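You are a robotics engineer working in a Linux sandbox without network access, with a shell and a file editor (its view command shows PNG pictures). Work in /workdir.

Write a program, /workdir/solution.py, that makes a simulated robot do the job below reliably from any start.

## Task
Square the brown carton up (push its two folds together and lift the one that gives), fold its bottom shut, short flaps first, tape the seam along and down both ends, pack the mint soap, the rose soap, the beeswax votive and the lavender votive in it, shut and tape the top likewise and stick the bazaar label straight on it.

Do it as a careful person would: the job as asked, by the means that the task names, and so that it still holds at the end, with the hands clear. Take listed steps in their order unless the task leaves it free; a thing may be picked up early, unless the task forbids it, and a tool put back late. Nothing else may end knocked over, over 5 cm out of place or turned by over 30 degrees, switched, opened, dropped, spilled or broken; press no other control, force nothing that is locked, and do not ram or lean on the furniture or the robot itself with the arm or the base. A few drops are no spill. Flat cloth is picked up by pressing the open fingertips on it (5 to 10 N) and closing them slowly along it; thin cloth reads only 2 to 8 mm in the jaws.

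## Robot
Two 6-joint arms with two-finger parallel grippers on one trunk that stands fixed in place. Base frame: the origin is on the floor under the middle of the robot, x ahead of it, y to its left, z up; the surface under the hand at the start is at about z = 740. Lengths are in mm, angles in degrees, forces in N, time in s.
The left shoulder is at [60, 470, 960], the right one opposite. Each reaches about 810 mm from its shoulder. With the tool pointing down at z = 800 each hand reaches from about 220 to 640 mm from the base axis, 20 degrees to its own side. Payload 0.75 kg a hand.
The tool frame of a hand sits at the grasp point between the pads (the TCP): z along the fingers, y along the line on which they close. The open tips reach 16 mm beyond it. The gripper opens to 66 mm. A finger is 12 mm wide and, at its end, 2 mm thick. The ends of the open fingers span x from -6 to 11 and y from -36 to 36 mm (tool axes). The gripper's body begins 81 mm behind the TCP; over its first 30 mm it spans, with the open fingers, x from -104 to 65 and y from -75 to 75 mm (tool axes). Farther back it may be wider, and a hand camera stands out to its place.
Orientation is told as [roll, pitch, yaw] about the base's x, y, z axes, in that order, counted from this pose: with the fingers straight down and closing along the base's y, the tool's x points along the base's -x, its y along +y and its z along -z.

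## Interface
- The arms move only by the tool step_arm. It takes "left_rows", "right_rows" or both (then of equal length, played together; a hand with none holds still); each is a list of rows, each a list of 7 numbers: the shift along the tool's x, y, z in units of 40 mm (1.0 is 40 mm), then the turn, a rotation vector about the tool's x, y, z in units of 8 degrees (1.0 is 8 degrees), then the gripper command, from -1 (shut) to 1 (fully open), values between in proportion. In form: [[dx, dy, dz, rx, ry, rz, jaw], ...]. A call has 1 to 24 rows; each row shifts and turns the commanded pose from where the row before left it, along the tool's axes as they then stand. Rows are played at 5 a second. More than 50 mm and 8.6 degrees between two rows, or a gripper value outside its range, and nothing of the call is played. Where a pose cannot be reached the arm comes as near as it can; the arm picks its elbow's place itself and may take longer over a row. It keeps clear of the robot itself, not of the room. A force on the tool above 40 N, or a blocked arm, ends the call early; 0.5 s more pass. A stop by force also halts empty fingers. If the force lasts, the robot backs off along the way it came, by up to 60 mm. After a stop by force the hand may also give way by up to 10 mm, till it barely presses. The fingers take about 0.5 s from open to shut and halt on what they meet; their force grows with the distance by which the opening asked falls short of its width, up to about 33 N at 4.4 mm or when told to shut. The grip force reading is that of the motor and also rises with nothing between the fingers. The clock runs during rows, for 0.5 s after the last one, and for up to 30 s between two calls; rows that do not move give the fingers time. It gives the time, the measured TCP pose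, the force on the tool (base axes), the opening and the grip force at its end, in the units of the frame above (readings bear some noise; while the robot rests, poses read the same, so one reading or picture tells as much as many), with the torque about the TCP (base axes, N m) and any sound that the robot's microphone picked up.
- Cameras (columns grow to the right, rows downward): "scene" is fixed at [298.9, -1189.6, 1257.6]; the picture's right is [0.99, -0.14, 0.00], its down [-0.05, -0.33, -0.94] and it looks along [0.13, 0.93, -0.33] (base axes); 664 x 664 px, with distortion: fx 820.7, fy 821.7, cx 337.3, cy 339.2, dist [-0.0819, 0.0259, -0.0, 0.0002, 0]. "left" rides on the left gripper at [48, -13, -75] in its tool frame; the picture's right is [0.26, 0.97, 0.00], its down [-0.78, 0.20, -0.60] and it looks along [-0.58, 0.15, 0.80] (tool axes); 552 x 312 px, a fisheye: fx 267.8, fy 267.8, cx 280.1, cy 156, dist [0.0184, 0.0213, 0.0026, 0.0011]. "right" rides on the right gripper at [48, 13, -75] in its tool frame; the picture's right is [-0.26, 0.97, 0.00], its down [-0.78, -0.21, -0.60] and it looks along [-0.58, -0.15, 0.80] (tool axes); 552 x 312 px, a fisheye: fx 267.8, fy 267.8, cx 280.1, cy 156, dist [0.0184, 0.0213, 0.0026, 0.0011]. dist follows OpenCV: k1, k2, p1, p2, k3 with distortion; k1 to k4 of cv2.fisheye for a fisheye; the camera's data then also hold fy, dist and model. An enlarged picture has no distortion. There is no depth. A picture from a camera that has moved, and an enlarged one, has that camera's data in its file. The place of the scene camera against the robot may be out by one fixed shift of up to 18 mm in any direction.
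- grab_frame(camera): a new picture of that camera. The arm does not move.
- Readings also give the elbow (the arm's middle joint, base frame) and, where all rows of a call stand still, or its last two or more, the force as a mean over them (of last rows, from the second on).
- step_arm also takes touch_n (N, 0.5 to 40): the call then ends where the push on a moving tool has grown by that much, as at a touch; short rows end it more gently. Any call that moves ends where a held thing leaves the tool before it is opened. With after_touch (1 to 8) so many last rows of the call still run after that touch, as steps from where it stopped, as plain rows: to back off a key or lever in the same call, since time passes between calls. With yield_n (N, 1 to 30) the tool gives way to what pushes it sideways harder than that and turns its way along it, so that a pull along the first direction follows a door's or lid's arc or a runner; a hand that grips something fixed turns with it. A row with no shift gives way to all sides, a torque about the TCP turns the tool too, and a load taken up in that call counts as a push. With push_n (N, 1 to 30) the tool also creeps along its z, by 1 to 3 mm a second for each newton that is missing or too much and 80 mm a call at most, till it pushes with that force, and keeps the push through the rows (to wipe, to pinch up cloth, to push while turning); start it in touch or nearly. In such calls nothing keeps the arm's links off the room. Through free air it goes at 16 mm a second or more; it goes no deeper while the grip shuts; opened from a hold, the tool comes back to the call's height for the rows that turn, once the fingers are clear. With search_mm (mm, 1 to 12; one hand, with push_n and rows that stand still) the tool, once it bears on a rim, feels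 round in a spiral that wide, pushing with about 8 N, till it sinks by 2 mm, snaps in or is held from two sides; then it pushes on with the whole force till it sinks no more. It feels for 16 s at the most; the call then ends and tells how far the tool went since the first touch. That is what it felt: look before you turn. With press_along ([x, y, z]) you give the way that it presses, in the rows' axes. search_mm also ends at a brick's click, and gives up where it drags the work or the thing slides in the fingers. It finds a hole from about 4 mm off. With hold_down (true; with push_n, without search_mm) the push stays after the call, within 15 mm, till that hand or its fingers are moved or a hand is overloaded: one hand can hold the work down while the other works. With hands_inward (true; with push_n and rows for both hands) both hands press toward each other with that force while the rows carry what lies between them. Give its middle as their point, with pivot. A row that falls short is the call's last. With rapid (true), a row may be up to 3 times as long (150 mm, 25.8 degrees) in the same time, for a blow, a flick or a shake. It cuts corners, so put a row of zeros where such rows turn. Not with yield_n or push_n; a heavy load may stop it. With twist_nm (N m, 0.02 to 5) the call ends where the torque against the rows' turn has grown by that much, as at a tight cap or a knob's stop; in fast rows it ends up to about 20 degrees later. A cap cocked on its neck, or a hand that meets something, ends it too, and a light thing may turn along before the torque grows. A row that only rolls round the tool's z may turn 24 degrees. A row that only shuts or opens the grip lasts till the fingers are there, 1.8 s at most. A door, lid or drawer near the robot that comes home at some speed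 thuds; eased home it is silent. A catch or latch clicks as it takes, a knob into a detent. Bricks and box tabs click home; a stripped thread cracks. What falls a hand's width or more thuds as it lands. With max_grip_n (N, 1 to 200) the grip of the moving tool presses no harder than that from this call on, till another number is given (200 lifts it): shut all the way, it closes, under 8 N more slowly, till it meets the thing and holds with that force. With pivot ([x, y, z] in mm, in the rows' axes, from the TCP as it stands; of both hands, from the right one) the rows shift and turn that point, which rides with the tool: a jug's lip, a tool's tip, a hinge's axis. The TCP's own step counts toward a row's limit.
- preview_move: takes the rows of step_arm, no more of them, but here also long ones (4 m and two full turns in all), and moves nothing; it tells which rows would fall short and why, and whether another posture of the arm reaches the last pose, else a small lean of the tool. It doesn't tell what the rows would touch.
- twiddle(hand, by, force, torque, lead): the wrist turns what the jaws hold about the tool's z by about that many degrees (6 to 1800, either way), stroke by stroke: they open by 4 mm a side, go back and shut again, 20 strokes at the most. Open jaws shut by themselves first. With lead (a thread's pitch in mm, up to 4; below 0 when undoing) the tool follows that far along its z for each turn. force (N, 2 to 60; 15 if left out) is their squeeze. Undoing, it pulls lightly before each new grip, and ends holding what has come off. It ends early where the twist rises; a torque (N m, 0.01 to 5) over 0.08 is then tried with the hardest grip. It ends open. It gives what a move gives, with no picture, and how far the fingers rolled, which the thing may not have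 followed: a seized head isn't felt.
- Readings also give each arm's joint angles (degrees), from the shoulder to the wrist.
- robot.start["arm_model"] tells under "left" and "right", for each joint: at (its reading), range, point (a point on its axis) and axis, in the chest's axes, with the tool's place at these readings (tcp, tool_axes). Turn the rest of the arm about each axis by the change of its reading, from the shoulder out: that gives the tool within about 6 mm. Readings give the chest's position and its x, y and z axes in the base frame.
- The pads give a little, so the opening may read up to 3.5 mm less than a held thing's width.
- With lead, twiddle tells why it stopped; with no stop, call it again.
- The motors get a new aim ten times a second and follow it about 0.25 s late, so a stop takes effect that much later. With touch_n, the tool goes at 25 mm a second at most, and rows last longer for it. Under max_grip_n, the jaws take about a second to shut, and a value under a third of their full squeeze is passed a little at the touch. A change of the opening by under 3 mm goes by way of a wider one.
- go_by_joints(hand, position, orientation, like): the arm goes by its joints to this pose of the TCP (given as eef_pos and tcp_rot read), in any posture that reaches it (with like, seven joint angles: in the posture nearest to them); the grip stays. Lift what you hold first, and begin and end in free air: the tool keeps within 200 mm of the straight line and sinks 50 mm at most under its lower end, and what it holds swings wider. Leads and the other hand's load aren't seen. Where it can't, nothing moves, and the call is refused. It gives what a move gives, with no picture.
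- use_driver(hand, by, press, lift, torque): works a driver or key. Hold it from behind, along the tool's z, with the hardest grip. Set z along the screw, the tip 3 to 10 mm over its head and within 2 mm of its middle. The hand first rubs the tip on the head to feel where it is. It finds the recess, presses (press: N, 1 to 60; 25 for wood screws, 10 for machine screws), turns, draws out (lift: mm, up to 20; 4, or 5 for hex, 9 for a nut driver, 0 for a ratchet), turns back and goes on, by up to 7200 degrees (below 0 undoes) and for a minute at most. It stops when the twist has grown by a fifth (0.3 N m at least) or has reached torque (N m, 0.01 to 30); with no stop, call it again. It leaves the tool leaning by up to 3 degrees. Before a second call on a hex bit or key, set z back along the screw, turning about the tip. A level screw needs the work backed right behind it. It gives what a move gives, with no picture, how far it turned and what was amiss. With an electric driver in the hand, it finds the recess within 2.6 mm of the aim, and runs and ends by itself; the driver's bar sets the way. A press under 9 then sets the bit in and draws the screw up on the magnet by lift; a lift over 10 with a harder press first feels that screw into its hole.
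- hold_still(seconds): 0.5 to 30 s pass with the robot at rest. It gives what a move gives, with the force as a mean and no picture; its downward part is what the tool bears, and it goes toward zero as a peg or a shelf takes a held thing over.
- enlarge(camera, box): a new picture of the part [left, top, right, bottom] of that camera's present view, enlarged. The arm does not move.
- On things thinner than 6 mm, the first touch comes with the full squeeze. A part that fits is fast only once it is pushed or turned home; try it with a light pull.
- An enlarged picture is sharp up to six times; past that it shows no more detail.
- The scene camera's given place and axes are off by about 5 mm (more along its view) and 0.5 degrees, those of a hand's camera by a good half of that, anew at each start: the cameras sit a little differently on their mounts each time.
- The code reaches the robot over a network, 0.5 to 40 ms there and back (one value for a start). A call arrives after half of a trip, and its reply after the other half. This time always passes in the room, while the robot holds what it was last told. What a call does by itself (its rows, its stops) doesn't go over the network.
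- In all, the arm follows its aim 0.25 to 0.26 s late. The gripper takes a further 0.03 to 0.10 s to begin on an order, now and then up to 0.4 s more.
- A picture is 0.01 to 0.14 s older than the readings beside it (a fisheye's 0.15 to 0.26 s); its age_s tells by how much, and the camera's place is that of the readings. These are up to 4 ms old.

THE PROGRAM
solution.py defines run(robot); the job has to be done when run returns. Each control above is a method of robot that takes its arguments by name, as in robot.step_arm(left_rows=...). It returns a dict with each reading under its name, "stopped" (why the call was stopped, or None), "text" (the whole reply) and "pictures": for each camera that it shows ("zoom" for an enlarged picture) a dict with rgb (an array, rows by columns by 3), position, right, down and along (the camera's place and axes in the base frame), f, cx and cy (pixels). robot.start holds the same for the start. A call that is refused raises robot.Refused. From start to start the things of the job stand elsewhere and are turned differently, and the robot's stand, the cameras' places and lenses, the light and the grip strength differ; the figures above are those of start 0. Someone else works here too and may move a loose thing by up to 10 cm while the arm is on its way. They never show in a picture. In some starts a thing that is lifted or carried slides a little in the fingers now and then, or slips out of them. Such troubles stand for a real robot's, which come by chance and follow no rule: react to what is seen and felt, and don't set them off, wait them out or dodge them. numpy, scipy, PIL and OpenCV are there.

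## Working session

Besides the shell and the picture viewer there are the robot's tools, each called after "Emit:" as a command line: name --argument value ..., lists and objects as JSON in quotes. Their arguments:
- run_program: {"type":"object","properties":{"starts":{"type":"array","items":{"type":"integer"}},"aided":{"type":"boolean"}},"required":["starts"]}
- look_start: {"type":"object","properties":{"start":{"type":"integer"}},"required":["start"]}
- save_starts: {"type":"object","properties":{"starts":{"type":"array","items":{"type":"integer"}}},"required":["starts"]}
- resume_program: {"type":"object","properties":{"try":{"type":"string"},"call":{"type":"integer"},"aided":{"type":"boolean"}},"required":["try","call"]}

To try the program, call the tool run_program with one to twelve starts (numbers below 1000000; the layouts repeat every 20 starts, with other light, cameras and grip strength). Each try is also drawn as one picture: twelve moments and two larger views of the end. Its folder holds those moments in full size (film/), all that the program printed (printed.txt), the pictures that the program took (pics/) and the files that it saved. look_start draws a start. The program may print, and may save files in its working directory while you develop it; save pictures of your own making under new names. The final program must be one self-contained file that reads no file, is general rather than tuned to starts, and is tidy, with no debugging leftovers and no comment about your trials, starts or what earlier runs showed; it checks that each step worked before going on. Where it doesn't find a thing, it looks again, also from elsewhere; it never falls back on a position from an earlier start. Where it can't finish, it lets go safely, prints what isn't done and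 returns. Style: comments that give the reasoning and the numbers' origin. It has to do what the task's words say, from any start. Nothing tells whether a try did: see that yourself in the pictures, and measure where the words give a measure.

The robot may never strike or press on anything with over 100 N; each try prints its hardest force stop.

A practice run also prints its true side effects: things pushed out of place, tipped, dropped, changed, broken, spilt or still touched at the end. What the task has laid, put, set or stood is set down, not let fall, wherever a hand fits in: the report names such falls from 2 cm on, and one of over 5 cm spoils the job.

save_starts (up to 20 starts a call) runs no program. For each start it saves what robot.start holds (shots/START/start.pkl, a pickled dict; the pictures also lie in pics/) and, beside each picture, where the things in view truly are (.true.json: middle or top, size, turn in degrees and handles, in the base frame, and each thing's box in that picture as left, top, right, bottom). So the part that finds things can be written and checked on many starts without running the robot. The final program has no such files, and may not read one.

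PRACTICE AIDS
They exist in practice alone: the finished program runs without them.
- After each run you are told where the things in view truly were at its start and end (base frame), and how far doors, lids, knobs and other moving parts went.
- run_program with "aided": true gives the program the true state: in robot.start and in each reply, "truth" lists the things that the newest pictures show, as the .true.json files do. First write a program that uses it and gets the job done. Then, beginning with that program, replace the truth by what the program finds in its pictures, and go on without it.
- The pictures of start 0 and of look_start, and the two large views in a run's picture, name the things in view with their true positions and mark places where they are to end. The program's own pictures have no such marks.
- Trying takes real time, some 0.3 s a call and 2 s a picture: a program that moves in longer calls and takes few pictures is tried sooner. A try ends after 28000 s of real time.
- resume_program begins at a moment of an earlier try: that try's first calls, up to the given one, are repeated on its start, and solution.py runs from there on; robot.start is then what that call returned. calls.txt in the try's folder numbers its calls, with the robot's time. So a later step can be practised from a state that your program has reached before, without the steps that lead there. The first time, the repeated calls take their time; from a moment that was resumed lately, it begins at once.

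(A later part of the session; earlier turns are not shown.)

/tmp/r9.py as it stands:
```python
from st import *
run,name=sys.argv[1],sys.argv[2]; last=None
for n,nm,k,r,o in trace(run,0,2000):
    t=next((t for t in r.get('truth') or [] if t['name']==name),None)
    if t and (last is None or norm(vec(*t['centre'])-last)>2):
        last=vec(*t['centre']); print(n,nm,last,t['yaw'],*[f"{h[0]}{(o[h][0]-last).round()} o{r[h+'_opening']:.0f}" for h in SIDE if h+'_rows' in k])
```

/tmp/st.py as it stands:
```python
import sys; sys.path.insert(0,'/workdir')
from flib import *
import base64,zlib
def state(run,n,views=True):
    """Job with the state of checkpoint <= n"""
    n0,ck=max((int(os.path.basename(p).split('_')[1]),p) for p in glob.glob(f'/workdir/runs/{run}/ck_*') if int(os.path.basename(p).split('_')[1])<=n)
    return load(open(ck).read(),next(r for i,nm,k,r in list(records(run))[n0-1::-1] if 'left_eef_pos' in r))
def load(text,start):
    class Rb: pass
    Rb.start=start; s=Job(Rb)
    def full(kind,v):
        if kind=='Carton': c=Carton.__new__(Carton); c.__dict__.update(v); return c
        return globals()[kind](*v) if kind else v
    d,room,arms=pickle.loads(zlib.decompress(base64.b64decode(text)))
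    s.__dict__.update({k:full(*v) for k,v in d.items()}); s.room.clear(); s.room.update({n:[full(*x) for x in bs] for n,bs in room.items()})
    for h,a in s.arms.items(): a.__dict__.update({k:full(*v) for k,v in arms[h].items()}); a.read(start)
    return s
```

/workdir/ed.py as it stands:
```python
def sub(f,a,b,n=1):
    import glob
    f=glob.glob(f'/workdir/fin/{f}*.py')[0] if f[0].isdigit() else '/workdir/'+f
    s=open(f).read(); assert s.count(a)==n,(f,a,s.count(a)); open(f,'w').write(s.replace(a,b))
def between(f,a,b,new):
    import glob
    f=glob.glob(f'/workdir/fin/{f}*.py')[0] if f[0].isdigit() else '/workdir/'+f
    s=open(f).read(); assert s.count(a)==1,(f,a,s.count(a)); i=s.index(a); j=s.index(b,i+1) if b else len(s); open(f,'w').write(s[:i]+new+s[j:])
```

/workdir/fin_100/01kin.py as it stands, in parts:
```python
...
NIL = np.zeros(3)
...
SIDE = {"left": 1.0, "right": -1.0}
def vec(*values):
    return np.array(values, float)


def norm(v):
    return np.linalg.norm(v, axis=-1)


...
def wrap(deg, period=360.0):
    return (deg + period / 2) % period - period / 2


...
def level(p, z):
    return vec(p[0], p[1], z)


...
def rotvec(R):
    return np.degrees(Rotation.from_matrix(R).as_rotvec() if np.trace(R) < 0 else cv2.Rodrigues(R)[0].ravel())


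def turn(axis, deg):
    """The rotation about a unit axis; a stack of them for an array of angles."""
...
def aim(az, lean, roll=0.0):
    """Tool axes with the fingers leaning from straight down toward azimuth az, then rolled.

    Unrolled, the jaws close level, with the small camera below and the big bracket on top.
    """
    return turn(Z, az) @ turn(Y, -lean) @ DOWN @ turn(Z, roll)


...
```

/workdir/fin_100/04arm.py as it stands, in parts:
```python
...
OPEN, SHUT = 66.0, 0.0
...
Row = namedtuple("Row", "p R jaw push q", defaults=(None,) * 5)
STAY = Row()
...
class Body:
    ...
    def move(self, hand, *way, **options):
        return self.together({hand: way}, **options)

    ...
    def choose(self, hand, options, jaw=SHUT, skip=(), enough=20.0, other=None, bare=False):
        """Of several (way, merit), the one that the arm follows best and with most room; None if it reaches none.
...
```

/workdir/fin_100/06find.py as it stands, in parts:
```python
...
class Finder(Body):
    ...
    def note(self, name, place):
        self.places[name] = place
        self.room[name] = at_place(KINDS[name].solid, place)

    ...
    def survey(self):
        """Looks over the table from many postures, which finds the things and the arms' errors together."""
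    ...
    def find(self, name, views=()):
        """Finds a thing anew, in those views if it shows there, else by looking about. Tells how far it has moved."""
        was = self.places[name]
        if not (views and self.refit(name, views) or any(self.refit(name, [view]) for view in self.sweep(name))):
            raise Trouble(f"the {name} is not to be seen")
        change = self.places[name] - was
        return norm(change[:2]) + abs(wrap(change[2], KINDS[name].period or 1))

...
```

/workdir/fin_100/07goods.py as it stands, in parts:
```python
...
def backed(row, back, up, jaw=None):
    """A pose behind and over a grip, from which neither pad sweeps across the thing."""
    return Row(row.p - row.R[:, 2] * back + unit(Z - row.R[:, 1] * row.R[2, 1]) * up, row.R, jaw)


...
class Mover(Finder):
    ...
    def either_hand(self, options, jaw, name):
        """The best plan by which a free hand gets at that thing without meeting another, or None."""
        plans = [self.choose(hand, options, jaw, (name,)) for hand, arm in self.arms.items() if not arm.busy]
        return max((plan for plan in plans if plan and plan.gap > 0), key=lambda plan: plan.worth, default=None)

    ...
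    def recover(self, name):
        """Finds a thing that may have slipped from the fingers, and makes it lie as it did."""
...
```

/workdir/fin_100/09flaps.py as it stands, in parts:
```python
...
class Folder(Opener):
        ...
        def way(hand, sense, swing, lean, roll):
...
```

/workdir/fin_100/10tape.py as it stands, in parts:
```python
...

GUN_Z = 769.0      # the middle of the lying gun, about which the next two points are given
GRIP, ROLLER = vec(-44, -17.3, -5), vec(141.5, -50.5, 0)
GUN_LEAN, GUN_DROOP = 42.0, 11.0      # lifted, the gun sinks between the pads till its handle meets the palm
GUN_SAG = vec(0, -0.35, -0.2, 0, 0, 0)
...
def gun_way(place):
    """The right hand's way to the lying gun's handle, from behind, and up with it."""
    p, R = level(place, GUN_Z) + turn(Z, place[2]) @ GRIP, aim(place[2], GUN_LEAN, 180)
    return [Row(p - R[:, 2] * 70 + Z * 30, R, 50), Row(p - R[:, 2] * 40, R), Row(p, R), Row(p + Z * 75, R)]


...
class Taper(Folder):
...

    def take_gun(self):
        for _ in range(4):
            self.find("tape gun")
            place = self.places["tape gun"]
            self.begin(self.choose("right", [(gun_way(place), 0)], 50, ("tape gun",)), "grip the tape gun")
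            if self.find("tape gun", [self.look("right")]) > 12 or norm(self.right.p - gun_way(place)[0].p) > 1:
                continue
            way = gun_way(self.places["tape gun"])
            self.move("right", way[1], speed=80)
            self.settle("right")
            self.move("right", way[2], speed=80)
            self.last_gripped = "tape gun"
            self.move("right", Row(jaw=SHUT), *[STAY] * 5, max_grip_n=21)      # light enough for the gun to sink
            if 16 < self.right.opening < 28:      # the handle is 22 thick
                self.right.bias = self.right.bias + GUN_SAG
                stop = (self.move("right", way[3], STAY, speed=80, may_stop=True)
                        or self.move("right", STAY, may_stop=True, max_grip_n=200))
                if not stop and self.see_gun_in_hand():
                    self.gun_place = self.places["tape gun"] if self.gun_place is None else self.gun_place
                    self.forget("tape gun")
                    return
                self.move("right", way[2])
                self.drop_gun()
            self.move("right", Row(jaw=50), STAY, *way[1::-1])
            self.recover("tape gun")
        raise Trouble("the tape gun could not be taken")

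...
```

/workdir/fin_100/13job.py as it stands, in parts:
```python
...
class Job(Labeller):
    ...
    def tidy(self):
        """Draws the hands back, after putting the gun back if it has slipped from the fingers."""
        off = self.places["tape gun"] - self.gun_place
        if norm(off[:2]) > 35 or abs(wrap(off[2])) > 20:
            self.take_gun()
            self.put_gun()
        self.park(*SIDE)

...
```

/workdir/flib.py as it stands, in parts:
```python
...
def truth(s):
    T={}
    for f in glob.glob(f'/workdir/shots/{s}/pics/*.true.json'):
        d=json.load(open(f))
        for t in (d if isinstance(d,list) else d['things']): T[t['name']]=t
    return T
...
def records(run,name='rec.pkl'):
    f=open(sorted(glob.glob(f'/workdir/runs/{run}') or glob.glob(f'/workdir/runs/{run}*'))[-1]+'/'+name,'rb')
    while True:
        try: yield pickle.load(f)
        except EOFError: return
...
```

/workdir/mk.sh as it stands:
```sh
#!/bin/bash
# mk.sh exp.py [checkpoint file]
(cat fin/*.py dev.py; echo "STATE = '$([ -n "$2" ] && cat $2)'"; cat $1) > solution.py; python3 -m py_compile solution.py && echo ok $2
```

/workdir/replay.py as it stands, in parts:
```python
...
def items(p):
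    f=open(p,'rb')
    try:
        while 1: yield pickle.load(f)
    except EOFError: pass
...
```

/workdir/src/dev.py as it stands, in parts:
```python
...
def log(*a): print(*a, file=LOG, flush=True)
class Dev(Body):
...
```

View /workdir/runs/100_start1023/film.png

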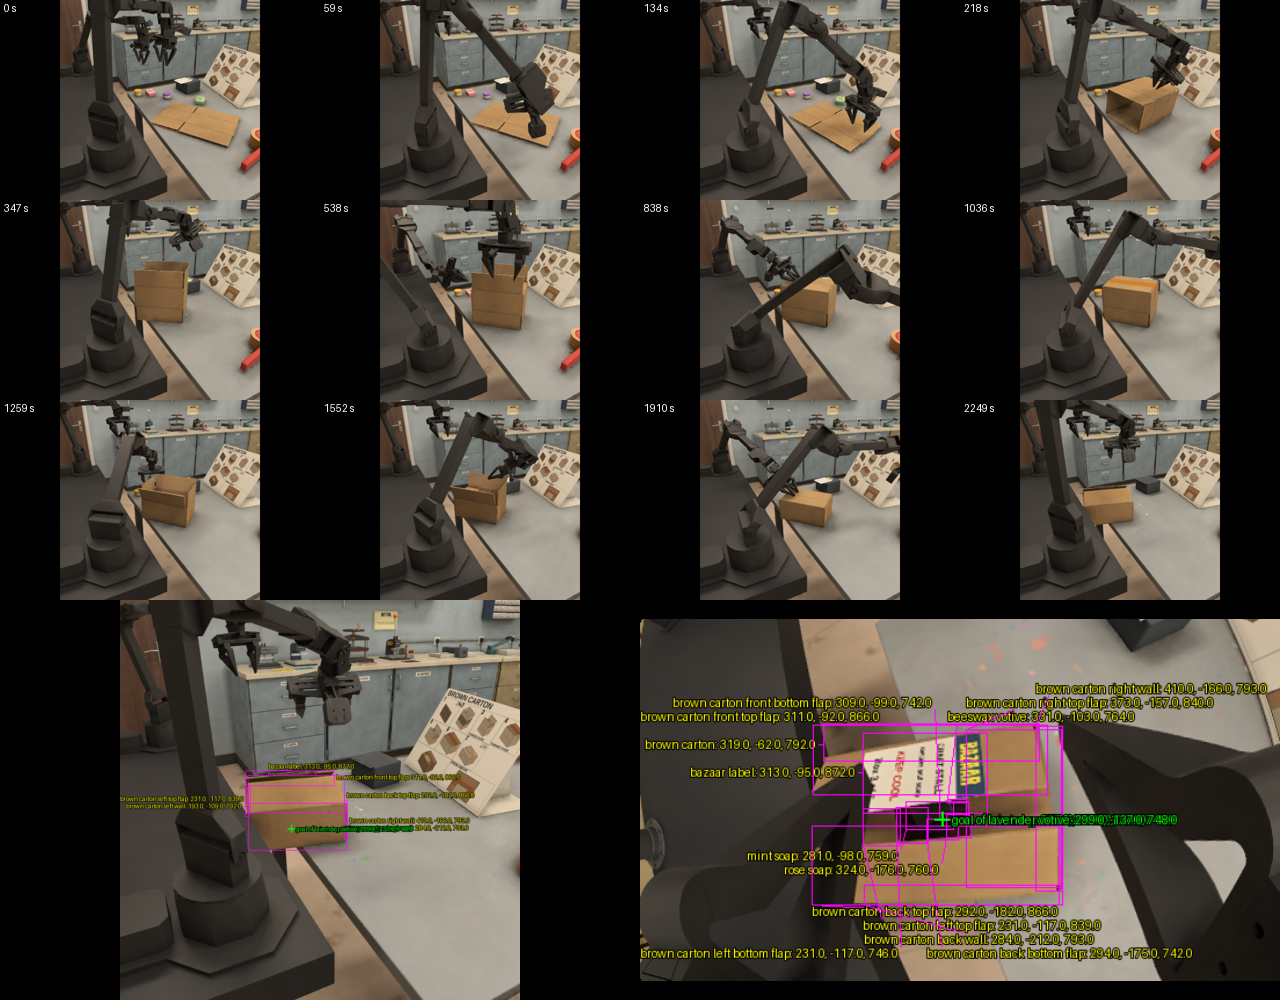

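```bash
cd /tmp && cat > w7.py <<'E'
from st import *
def show(run,a,b):
    print(run)
    for n,name,k,r in records(run):
        if a<=n<=b and name=='step_arm':
            g=[t for t in r.get('truth') or [] if t['name']=='red tape gun']
            print(n,'t',round(r['t']),[x[0]+str(len(v)) for x,v in k.items() if 'rows' in x],{x:v for x,v in k.items() if 'rows' not in x},np.round(r['right_eef_pos']),'o',r['right_opening'],'g',r['right_gripper_force'],g and (g[0]['centre'],g[0]['yaw'],g[0].get('tilt')),(r['stopped'] or '')[:18],r.get('heard') or '')
show('100_start1023',356,364); show('100_start1023',486,493); show('100_start1049',323,328); show('100_start1049',838,843)
E
python3 w7.py; python3 r9.py 100_start1023 "red tape gun" | tail -12; cat /workdir/fin/07goods.py
```

```text
100_start1023
357 t 724 ['r4'] {} [ 524. -613.  795.] o 50.1 g 0.1 ([589.0, -583.0, 769.0], 11.0, 0)  
358 t 725 ['r3'] {} [ 550. -607.  765.] o 50.1 g 0.1 ([589.0, -583.0, 769.0], 11.0, 0)  
359 t 727 ['r6'] {'max_grip_n': 21} [ 551. -608.  764.] o 22.1 g 22.0 ([589.0, -583.0, 769.0], 11.0, 0)  
360 t 728 ['r6'] {} [ 548. -606.  832.] o 21.2 g 21.5 ([587.0, -579.0, 830.0], 13.0, 12)  
361 t 729 ['r1'] {'max_grip_n': 200} [ 549. -606.  833.] o 21.4 g 22.4 ([587.0, -580.0, 830.0], 13.0, 11)  
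363 t 732 ['r24'] {} [ 600. -593.  895.] o 0.1 g 16.0 ([586.0, -605.0, 769.0], 32.0, 0) stopped in row 10  
364 t 733 ['r3'] {} [ 596. -592.  914.] o 0.1 g 15.4 ([586.0, -605.0, 769.0], 32.0, 0)  
100_start1023
486 t 948 ['r12'] {} [205.  14. 944.] o 23.3 g 21.9 ([233.0, -29.0, 946.0], -50.0, 92)  rip
487 t 953 ['r22'] {} [ 229.  -19. 1143.] o 23.3 g 21.7 ([253.0, -55.0, 1115.0], -47.0, 90)  snap
488 t 955 ['l9'] {} [ 228.  -19. 1144.] o 23.1 g 22.0 ([253.0, -55.0, 1116.0], -47.0, 90)  
489 t 964 ['r24'] {} [ 563. -408. 1111.] o 22.1 g 21.7 ([560.0, -372.0, 1079.0], 74.0, 64)  
490 t 967 ['r17'] {} [ 577. -563.  890.] o 0.0 g 16.9 ([707.0, -581.0, 769.0], 72.0, 0) stopped in row 15  thud
491 t 968 ['r3'] {} [ 579. -564.  925.] o 0.0 g 16.9 ([707.0, -581.0, 769.0], 72.0, 0)  
492 t 970 ['r3'] {} [ 578. -563.  953.] o 0.0 g 17.1 ([707.0, -581.0, 769.0], 72.0, 0)  
493 t 971 ['r3'] {} [ 578. -563.  980.] o 0.0 g 17.3 ([707.0, -581.0, 769.0], 72.0, 0)  
100_start1049
323 t 641 ['r6'] {'max_grip_n': 21} [ 419. -624.  760.] o 21.9 g 20.1 ([448.0, -606.0, 769.0], 25.0, 0)  
324 t 643 ['r6'] {} [ 415. -624.  833.] o 21.9 g 20.4 ([447.0, -603.0, 840.0], 26.0, 8)  
325 t 643 ['r1'] {'max_grip_n': 200} [ 415. -624.  834.] o 21.8 g 33.3 ([447.0, -604.0, 840.0], 26.0, 8)  
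327 t 646 ['r24'] {} [ 504. -598.  924.] o 0.0 g 22.2 ([491.0, -639.0, 769.0], 26.0, 0) stopped in row 10  
328 t 647 ['r3'] {} [ 502. -600.  943.] o 0.0 g 22.5 ([491.0, -639.0, 769.0], 26.0, 0)  
100_start1049
838 t 1609 ['r6'] {'max_grip_n': 21} [ 430. -628.  759.] o 21.9 g 20.2 ([459.0, -610.0, 769.0], 25.0, 0)  
839 t 1611 ['r6'] {} [ 426. -629.  832.] o 21.9 g 20.1 ([458.0, -609.0, 840.0], 25.0, 8)  
840 t 1612 ['r1'] {'max_grip_n': 200} [ 426. -629.  833.] o 21.8 g 33.2 ([458.0, -609.0, 840.0], 25.0, 8)  
842 t 1614 ['r24'] {} [ 486. -612.  891.] o 0.1 g 25.6 ([488.0, -649.0, 769.0], 58.0, 0) stopped in row 8 ( 
843 t 1615 ['r3'] {} [ 484. -612.  912.] o 0.1 g 25.9 ([488.0, -649.0, 769.0], 58.0, 0)  
472 step_arm [ 245.  -37. 1038.] -44.0 r[-12.  35.  -3.] o22
473 step_arm [ 239.  -35. 1028.] -46.0 r[-11.  36.  -0.] o22
474 step_arm [220. -14. 990.] -46.0 r[-10.  35. -11.] o22
476 step_arm [217. -18. 988.] -46.0 r[ -9.  36. -10.] o22
479 step_arm [219. -19. 987.] -47.0 r[-10.  35.  -9.] o22
480 step_arm [221. -21. 987.] -48.0 r[-9. 36. -8.] o22
482 step_arm [225. -24. 986.] -48.0 r[-8. 36. -7.] o23
485 step_arm [233. -29. 987.] -50.0 r[-8. 36. -6.] o23
486 step_arm [233. -29. 946.] -50.0 r[-7. 35. -7.] o23
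487 step_arm [ 253.  -55. 1115.] -47.0 r[-7. 33. 15.] o23
489 step_arm [ 560. -372. 1079.] 74.0 r[ 13. -35.  20.] o22
490 step_arm [ 707. -581.  769.] 72.0 r[-121.   16.  108.] o0


# ---------------------------------------------------------------- moving the goods

SEAM = 133.0      # the seam's azimuth at which the right wrist gets the gun over both ends of the carton
PACKING_LEANS = 26, 30      # steeper, the hand does not reach the carton's floor; flatter, it meets the rim
HANDOVER = vec(335, 65, TABLE_Z)      # beside the carton, where both hands reach well
SCATTER = (0, -8, 7), (8, 0, -7), (0, 8, -7), (-8, 0, 7)      # how far off in x, y and yaw a good may land
# The hand's lean forward and sideways, its azimuth against the thing's yaw, and how far past the middle it grips.
Grip = namedtuple("Grip", "lean side turn beyond")
ALL_LEANS = range(0, 65, 8)


def holding(name, place, grip, rise=0.0):
    """The tool's pose as it grips a good at a place: across a soap's width, or round a votive's upper half."""
    between = turn(Z, place[2] + grip.turn) @ turn(X, grip.side)      # the plane midway between the pads
    middle = level(place, TABLE_Z + (13 if is_soap(name) else 18) + rise)
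    return Row(middle + between @ vec(grip.beyond, 0, 11.5), between @ aim(0, grip.lean))


def backed(row, back, up, jaw=None):
    """A pose behind and over a grip, from which neither pad sweeps across the thing."""
    return Row(row.p - row.R[:, 2] * back + unit(Z - row.R[:, 1] * row.R[2, 1]) * up, row.R, jaw)


def squared(name, grip):
    """How a good comes to sit in a grip: held aslant, it turns square to the pads."""
    return grip._replace(side=0, turn=90 * np.sign(grip.turn) if is_soap(name) else grip.turn)


def footprint(boxes):
    """Points round the edges of boxes, seen from above."""
    ring = np.array([a + (b - a) * t for a, b in zip(SQUARE, np.roll(SQUARE, -1, 0)) for t in np.arange(0, 1, 0.1)])
    return np.vstack([box.p + (np.clip(ring / norm(ring)[:, None] if box.round else ring, -1, 1) * box.half[:2]) @ box.R.T[:2]
                      for box in boxes])


def apart(points, boxes):
    """The least level distance from each of the points to the upright boxes."""
    return np.min([box_gaps(box._replace(half=box.half + Z * 1000), points) for box in boxes], 0)


class Mover(Finder):
    """Picks the goods up and sets them down."""

    def __init__(self, robot):
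        super().__init__(robot)
        self.held = None      # the good in the fingers, with its hand and its grip
        self.last_gripped = None

    def either_hand(self, options, jaw, name):
        """The best plan by which a free hand gets at that thing without meeting another, or None."""
        plans = [self.choose(hand, options, jaw, (name,)) for hand, arm in self.arms.items() if not arm.busy]
        return max((plan for plan in plans if plan and plan.gap > 0), key=lambda plan: plan.worth, default=None)

    def push_over(self, name, place):
        """A fingertip pushes a thing that stands on its edge till it falls back on its base."""
        box, options = self.room[name][0], []
        for sense, az, lean in product((1, -1)[:1 + is_soap(name)], range(0, 360, 30), (10, 30, 50)):
            out, R = heading(place[2]) * sense, aim(az, lean)
            rim = box.p + Z * (half_height(box) - 9) + out * box.half[2]
            if R[:, 2] @ out < 0.1:      # else the finger's flank would meet the top
                marks = (20, 50), (20, 0), (-2 * box.half[2] - 8, 0), (-2 * box.half[2], 60)
                options.append(([tip_row(rim + out * far + Z * up, R, SHUT) for far, up in marks], -10 * R[:, 2] @ out))
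        plan = self.either_hand(options, SHUT, name)
        way = self.begin(plan, f"push the {name} over")
        self.move(plan.hand, *way[1:], speed=40)

    def set_upright(self, name, place):
        """A votive on its side only slides when pushed, so it is gripped and stood on end. Tells whether a hand got at it."""
        options = {}
        for end, lean, az in product((0, 180), (50, 58, -30, -38), (0, -12, 12)):
            T, grip = turn(Z, place[2] + end) @ turn(Y, 90), Grip(lean, 0, az + 180 * (lean < 0), 4 * np.sign(lean))
            p, R = holding(name, NIL, grip)[:2]
            row = Row(level(place, TABLE_Z + 24) + T @ (p - Z * (TABLE_Z + 20)), T @ R)
            options[end, grip] = [backed(row, 35, 40, OPEN), row, Row(row.p + Z * 70, row.R)], -abs(az) / 4
        plan = self.either_hand(options.values(), OPEN, name)
        if plan:
            _, row, lifted = self.begin(plan, f"grip the {name}")
            self.move(plan.hand, row)
            self.move(plan.hand, Row(jaw=SHUT), STAY, STAY, max_grip_n=20)
            self.forget(name)
            self.held = name, plan.hand, next(grip for (_, grip), (way, _) in options.items() if way is plan.way)
            self.arms[plan.hand].load = np.array([[0, 0, 5, 34]])
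            self.move(plan.hand, lifted)
            self.put_aside()
        return bool(plan)

    def recover(self, name):
        """Finds a thing that may have slipped from the fingers, and makes it lie as it did."""
        for _ in range(5):
            kind, place = self.see_fallen(name)
            c = self.carton
            if name in GOODS and c and c.stands and np.all(np.abs((level(place, 0) - c.p) @ c.R)[:2] < (LONG / 2, WIDE / 2)):
                return self.note(name, np.r_[place, FLOOR])
            self.note(name, place)
            if kind is KINDS[name]:
                return None
            self.room[name] = at_place(kind.solid, place)
            self.park(*SIDE)
            if not ("votive" in name and self.set_upright(name, place)):
                self.push_over(name, place)
        raise Trouble(f"the {name} stays on its edge")

    def grip_plan(self, hand, name, leans, place=None, jaw=OPEN, sides=(0,), skews=(0,), shifts=(0,), least=3):
        """(plan, grip) for taking a good with that hand, or (None, None) if the hand has less room than least."""
        options, turns = {}, product((90, -90), skews, shifts)
        if not is_soap(name):      # a votive is gripped from any side, and short of its middle only as a last resort
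            turns = product(range(-180, 180, 15), (0,), (0, -8) if least < -4 else (0,))
        for lean, side, (az, skew, shift) in product(leans, sides, turns):
            grip = Grip(lean, side, az + skew, shift)
            row = holding(name, self.places[name] if place is None else place, grip)
            # Leaning sideways, the upper finger barely gets past the top edge: of a soap at 20, of a votive at 30.
            merit = -abs(lean - 26) / 6 - side ** 2 / (25 if is_soap(name) else 90) - abs(skew) / 4 - abs(shift) / 8
            if norm(row.p - row.R[:, 2] * HAND - shoulder(hand)) < UPPER + FORE and merit > -20:
                options[grip] = [backed(row, 35, 40, jaw), row, Row(row.p + Z * 60, row.R)], merit
        plan = self.choose(hand, options.values(), jaw, (name,), 12)
        if plan is None or plan.gap < least or plan.worth < min(-25, 6 * least):
            return None, None
        return plan, next(grip for grip, (way, _) in options.items() if way is plan.way)

    def grip_plans(self, name, least=-4):
        """The hands' ways to take a good, best first: plain ones, and then those that get by other things or reach far."""
        narrow = dict(leans=ALL_LEANS, jaw=59, shifts=(0, -16, 16), least=least)
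        slanted = dict(leans=ALL_LEANS, sides=range(-30, 31, 10), skews=range(-24, 25, 12), shifts=(0, -10), least=least)
        for kinds in ([dict(leans=(15, 28, 40))], [narrow, slanted]):
            found = [pair for hand, kind in product(SIDE, kinds) if (pair := self.grip_plan(hand, name, **kind))[0]]
            yield from sorted(found, key=lambda pair: -pair[0].worth)

    def take(self, name, plan, grip):
        """Grips a good and lifts it. Tells whether it is held; if not, its place is known anew."""
        hand, arm, was = plan.hand, self.arms[plan.hand], self.places[name]
        self.park(*set(SIDE) - {hand})
        above = self.begin(plan, f"grip the {name}")[0]
        if self.find(name, [self.look(hand)]) > 15:
            return False
        if norm(arm.p - above.p) > 1:      # it was not to be seen from there
            self.park(*set(SIDE) - {hand})
            self.begin(plan, f"grip the {name}")
        row = holding(name, self.places[name] if is_soap(name) else level(self.places[name], was[2]), grip)
        self.move(hand, backed(row, 20, 18), speed=80)
        if grip.side:      # the open jaws have only 4 mm to spare
            self.settle(hand)
        if not self.move(hand, row, speed=80, may_stop=True):
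            self.last_gripped = name
            self.move(hand, Row(jaw=SHUT), STAY, STAY, max_grip_n=20)      # soap and wax are soft
            arm.load = np.array([[*(row.R.T @ (level(self.places[name], TABLE_Z + 15) - row.p)), 42 if is_soap(name) else 31]])
            # The goods are 46 and 48 across: less as the pads give, more if held aslant.
            if 40 < arm.opening < 58 and not self.move(hand, Row(row.p + Z * 60), speed=100, may_stop=True):
                self.forget(name)
                self.held = name, hand, grip
                return True
        self.release(hand, OPEN)
        self.move(hand, Row(above.p))
        self.recover(name)
        return False

    def release(self, hand, jaw):
        self.move(hand, Row(jaw=min(jaw, OPEN)), STAY, STAY, max_grip_n=200)      # a limited grip would stay slow
        self.arms[hand].load, self.held = NO_LOAD, None

    def put(self, name, plan):
        """Sets the held good down at the end of the plan's way and draws the hand back along it."""
        *over, down = self.begin(plan, f"set the {name} down")
        self.move(plan.hand, *over[1:], Row(down.p + Z * 8), speed=80)
        self.feel(plan.hand, -Z, 24, lag=2)
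        self.release(plan.hand, self.arms[plan.hand].opening + 11)
        self.move(plan.hand, *over[::-1], speed=90)

    def put_aside(self):
        """Sets the held good on a free spot; one that has slipped out is noted as being below the hand."""
        name, hand, grip = self.held
        arm = self.arms[hand]
        place = level(arm.at, 0)
        if arm.opening > 40:
            plan, place = self.setting_plan(hand, name, squared(name, grip), [block(self.spot, SEAM, (LONG, WIDE, 1))], False)
            self.put(name, plan)
        else:
            self.release(hand, OPEN)
        self.note(name, place)

    def free_spots(self, hand, name, kept_free):
        """Places on the table in that hand's reach, best first: those with room, near where the hands pass things."""
        spots = (CELLS + Z * TABLE_Z)[::4, ::4].reshape(-1, 3)
        things = [box for other, boxes in self.room.items() for box in boxes if other not in ("table", name)]
        things += at_place([block((-150, -17, TABLE_Z), 0, (200, 120, 1))], self.places["tape gun"])      # the hand's room
        room = np.minimum(apart(spots, things) - 45, apart(spots, kept_free) - 30)
        good = ((room > 0) & (norm((spots - shoulder(hand))[:, :2]) < 630)
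                & (spots[:, 0] > self.edges[0] + 42) & (spots[:, 1] < self.edges[1] - 42))
        return spots[good][np.argsort((norm(spots - HANDOVER) / 6 - np.minimum(room, 30))[good])]

    def setting_plan(self, hand, name, grip, kept_free, for_packing):
        """(plan, place) for setting a good down outside those boxes, or (None, None)."""
        for spot in self.free_spots(hand, name, kept_free)[:60]:
            options = []
            for az in range(-180, 180, 15):
                place = vec(*spot[:2], az - grip.turn)
                askew = abs(wrap(az - 60, 180)) * is_soap(name)      # from the way the right hand points there
                if apart(footprint(at_place(GOODS[name].solid, place)), kept_free).min() > 3:
                    options.append(([holding(name, place, grip, 60), holding(name, place, grip)], -askew / 4, place))
            plan = self.choose(hand, [option[:2] for option in options], 58, (name,), 10, bare=True)
            if plan and plan.gap > 4:
                place = next(place for way, _, place in options if way is plan.way)
                if not for_packing or all(self.grip_plan("right", name, PACKING_LEANS, place + off)[0] for off in SCATTER):
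                    return plan, place
        return None, None

    def moving_plans(self, name, kept_free, for_packing, least):
        for plan, grip in self.grip_plans(name, least):
            setting, place = self.setting_plan(plan.hand, name, squared(name, grip), kept_free, for_packing)
            if setting:
                return plan, grip, setting, place
        return None

    def relocate(self, name, kept_free, for_packing=False, least=-4):
        """Sets a good down outside those boxes, and if so asked where the right hand can take it for packing."""
        for _ in range(4):
            plans = self.moving_plans(name, kept_free, for_packing, least)
            if plans is None:
                return False
            plan, grip, setting, place = plans
            if self.take(name, plan, grip):
                self.put(name, setting)
                self.note(name, place)
                self.find(name, [self.look(plan.hand)])
                return True
        raise Trouble(f"the {name} could not be taken")

    def clear_away(self, name, kept_free, for_packing=False):
        """Relocates a good; where the hands find no room for that, its neighbours go first."""
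        others = [other for other in GOODS if other != name and len(self.places[other]) == 3]
        others.sort(key=lambda other: norm((self.places[other] - self.places[name])[:2]))
        # In the end, the hand may come as close to things as the slack in the balls round it allows.
        while not self.relocate(name, kept_free, for_packing, -4 if others else -9):
            if not others:
                raise Trouble(f"no way is found to move the {name}")
            wanted = [block(self.places[name], 0, (150, 150, 1), True)] + [block(HANDOVER, 0, (110, 110, 1), True)] * for_packing
            self.relocate(others.pop(0), kept_free + wanted)

    def in_the_way(self, boxes, plans=()):
        """The goods that stand in those boxes or would be brushed by a hand that follows one of the plans."""
        gaps = [self.room.gaps(plan.hand, plan.qs, self.arms[plan.hand].balls(SHUT)) for plan in plans]
        return [name for name in GOODS if name in self.places
                and (apart(footprint(self.room[name]), boxes).min() < 0 or any(each[name].min() < 3 for each in gaps))]
```

```bash
cd /workdir && cat > /tmp/e1.py <<'E'
from ed import *
sub('10','''about which the next two points are given
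GRIP, ROLLER = vec(-44, -17.3, -5), vec(141.5, -50.5, 0)
''','''about which the next three points are given
GRIP, TAIL, ROLLER = vec(-44, -17.3, -5), vec(-128, -17.3, 7), vec(141.5, -50.5, 0)
''')
sub('10','''    def take_gun(self):
        for _ in range(4):
            self.find("tape gun")
            place = self.places["tape gun"]
            self.begin(self.choose("right", [(gun_way(place), 0)], 50, ("tape gun",)), "grip the tape gun")
''','''    def drag_gun(self, goal):
        """Drags the gun toward a place by its handle's end, which a hand gets at from more sides than the working grip."""
        place, options = self.places["tape gun"], []
        off = level(goal - place, wrap(goal[2] - place[2]))
        for share, lean, side, roll in product((1, 0.6, 0.3), range(-45, 61, 15), range(-30, 31, 10), (0, 180)):
            a, b = (Row(level(at, GUN_Z) + turn(Z, at[2]) @ TAIL, turn(Z, at[2]) @ turn(X, slant) @ aim(0, lean, roll))
                    for at, slant in ((place, side), (place + off * share, side * (1 - share))))
            options.append(([backed(a, 35, 40, 58), a, b, backed(b, 35, 40)], 40 * share - abs(side) / 3))
        plan = self.either_hand(options, 58, "tape gun")
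        _, grip, end, away = self.begin(plan, "get at the tape gun")
        self.move(plan.hand, grip, Row(jaw=SHUT), *[STAY] * 4, end, Row(jaw=58), STAY, STAY, away)
        self.recover("tape gun")

    def take_gun(self):
        home = self.places["tape gun"] if self.gun_place is None else self.gun_place
        for _ in range(6):
            self.find("tape gun")
            place = self.places["tape gun"]
            plan = self.choose("right", [(gun_way(place), 0)], 50, ("tape gun",))
            if plan is None or plan.gap < -10:
                self.drag_gun(home)
                continue
            self.begin(plan, "grip the tape gun")
''')
sub('10','''            self.last_gripped = "tape gun"
''','''            self.last_gripped = "tape gun"
            self.gun_place = self.places["tape gun"] if self.gun_place is None else self.gun_place
''')
sub('10','''                    self.gun_place = self.places["tape gun"] if self.gun_place is None else self.gun_place
                    self.forget''','''                    self.forget''')
E
PYTHONPATH=. python3 /tmp/e1.py; cd /tmp; cat > w8.py <<'E'
from st import *
s=state('100_start1023',844); home=s.gun_place; print(home)
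grep=[]
class Got(Exception): pass
def begin(plan,what): raise Got(plan)
s.begin=begin
for h in SIDE: s.arms[h].push=NIL
for xy in ((590,-583),(707,-581),(760,-480),(450,-480),(560,-700)):
    out=[]
    for yaw in (-150,-100,-60,-20,10,40,72,110,160):
        s.note('tape gun',vec(*xy,yaw))
        p=s.choose("right", [(gun_way(s.places['tape gun']), 0)], 50, ("tape gun",))
        if p and p.gap>=-10: out.append(f'ok({p.gap:.0f},{p.worth:.0f})'); continue
        try: s.drag_gun(home)
        except Got as e:
            p=e.args[0]; out.append('NONE' if p is None else f'd{norm(rotvec(p.way[1].R.T@p.way[2].R)):.0f}({p.gap:.0f},{p.worth:.0f})')
    print(xy,*out)
E
time python3 w8.py; grep -h "grip the tape gun: gap" /workdir/runs/{09[1-4],100}_*/log.txt | awk '{print $8,$10}' | sort -n | uniq -c | head
```

```text
[ 589.2 -586.3   12. ]
(590, -583) d162(32,54) ok(27,19) ok(27,19) ok(27,-10) ok(27,10) ok(27,18) d60(37,59) d98(37,59) d148(37,58)
(707, -581) NONE d113(26,51) ok(27,19) ok(27,-6) ok(27,9) d28(35,58) d66(22,49) NONE NONE
(760, -480) NONE NONE d73(30,54) ok(27,11) ok(27,3) d28(37,58) NONE NONE NONE
(450, -480) ok(27,10) d112(22,58) ok(-7,-23) ok(24,11) ok(24,7) ok(27,18) ok(27,18) ok(27,18) d148(36,59)
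(560, -700) d162(32,54) ok(27,19) ok(27,19) ok(27,-11) ok(27,18) ok(27,17) d60(37,58) d98(37,56) d148(35,58)
real	0m5.240s
user	0m5.267s
sys	0m0.062s
```

```bash
cd /workdir && diff fin_100/10tape.py fin/10tape.py | head -50; cat > x4.py <<'E'
@guarded
def run(b):
    b.survey(); home=b.places['tape gun']; b.gun_place=home
    k=int(round(b.truth['mint soap']['centre'][0])); target={624:(700,-575,72),351:(690,-560,-100),350:(740,-490,45),297:(590,-560,100)}[k]
    def where(tag): t=b.truth['red tape gun']; log(f'[{b.n}]',tag,t['centre'],t['yaw'],t.get('tilt'),'seen',b.places.get('tape gun'))
    where('home'); options=[]
    for lean, side, roll in product(range(-45, 61, 15), range(-30, 31, 10), (0, 180)):
        a, c = (Row(level(at, GUN_Z) + turn(Z, at[2]) @ TAIL, turn(Z, at[2]) @ turn(X, slant) @ aim(0, lean, roll)) for at, slant in ((home, 0), (vec(*target), side)))
        options.append(([backed(a, 35, 40, 58), a, c, backed(c, 35, 40)], - abs(side) / 3))
    plan = b.either_hand(options, 58, "tape gun")
    _, grip, end, away = b.begin(plan, "get at the tape gun")
    b.move(plan.hand, grip, Row(jaw=SHUT), *[STAY] * 4, end, Row(jaw=58), STAY, STAY, away)
    b.recover('tape gun'); where('displaced')
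    f=Dev.drag_gun
    def g(s,goal): f(s,goal); where('dragged')
    Dev.drag_gun=g
    b.tidy(); where('end')
E
./mk.sh x4.py
```

```text
5,6c5,6
< GUN_Z = 769.0      # the middle of the lying gun, about which the next two points are given
< GRIP, ROLLER = vec(-44, -17.3, -5), vec(141.5, -50.5, 0)
---
> GUN_Z = 769.0      # the middle of the lying gun, about which the next three points are given
> GRIP, TAIL, ROLLER = vec(-44, -17.3, -5), vec(-128, -17.3, 7), vec(141.5, -50.5, 0)
77a78,90
>     def drag_gun(self, goal):
>         """Drags the gun toward a place by its handle's end, which a hand gets at from more sides than the working grip."""
>         place, options = self.places["tape gun"], []
>         off = level(goal - place, wrap(goal[2] - place[2]))
>         for share, lean, side, roll in product((1, 0.6, 0.3), range(-45, 61, 15), range(-30, 31, 10), (0, 180)):
>             a, b = (Row(level(at, GUN_Z) + turn(Z, at[2]) @ TAIL, turn(Z, at[2]) @ turn(X, slant) @ aim(0, lean, roll))
>                     for at, slant in ((place, side), (place + off * share, side * (1 - share))))
>             options.append(([backed(a, 35, 40, 58), a, b, backed(b, 35, 40)], 40 * share - abs(side) / 3))
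>         plan = self.either_hand(options, 58, "tape gun")
>         _, grip, end, away = self.begin(plan, "get at the tape gun")
>         self.move(plan.hand, grip, Row(jaw=SHUT), *[STAY] * 4, end, Row(jaw=58), STAY, STAY, away)
>         self.recover("tape gun")
> 
79c92,93
<         for _ in range(4):
---
>         home = self.places["tape gun"] if self.gun_place is None else self.gun_place
>         for _ in range(6):
82c96,100
<             self.begin(self.choose("right", [(gun_way(place), 0)], 50, ("tape gun",)), "grip the tape gun")
---
>             plan = self.choose("right", [(gun_way(place), 0)], 50, ("tape gun",))
>             if plan is None or plan.gap < -10:
>                 self.drag_gun(home)
>                 continue
>             self.begin(plan, "grip the tape gun")
89a108
>             self.gun_place = self.places["tape gun"] if self.gun_place is None else self.gun_place
96d114
<                     self.gun_place = self.places["tape gun"] if self.gun_place is None else self.gun_place
ok
```

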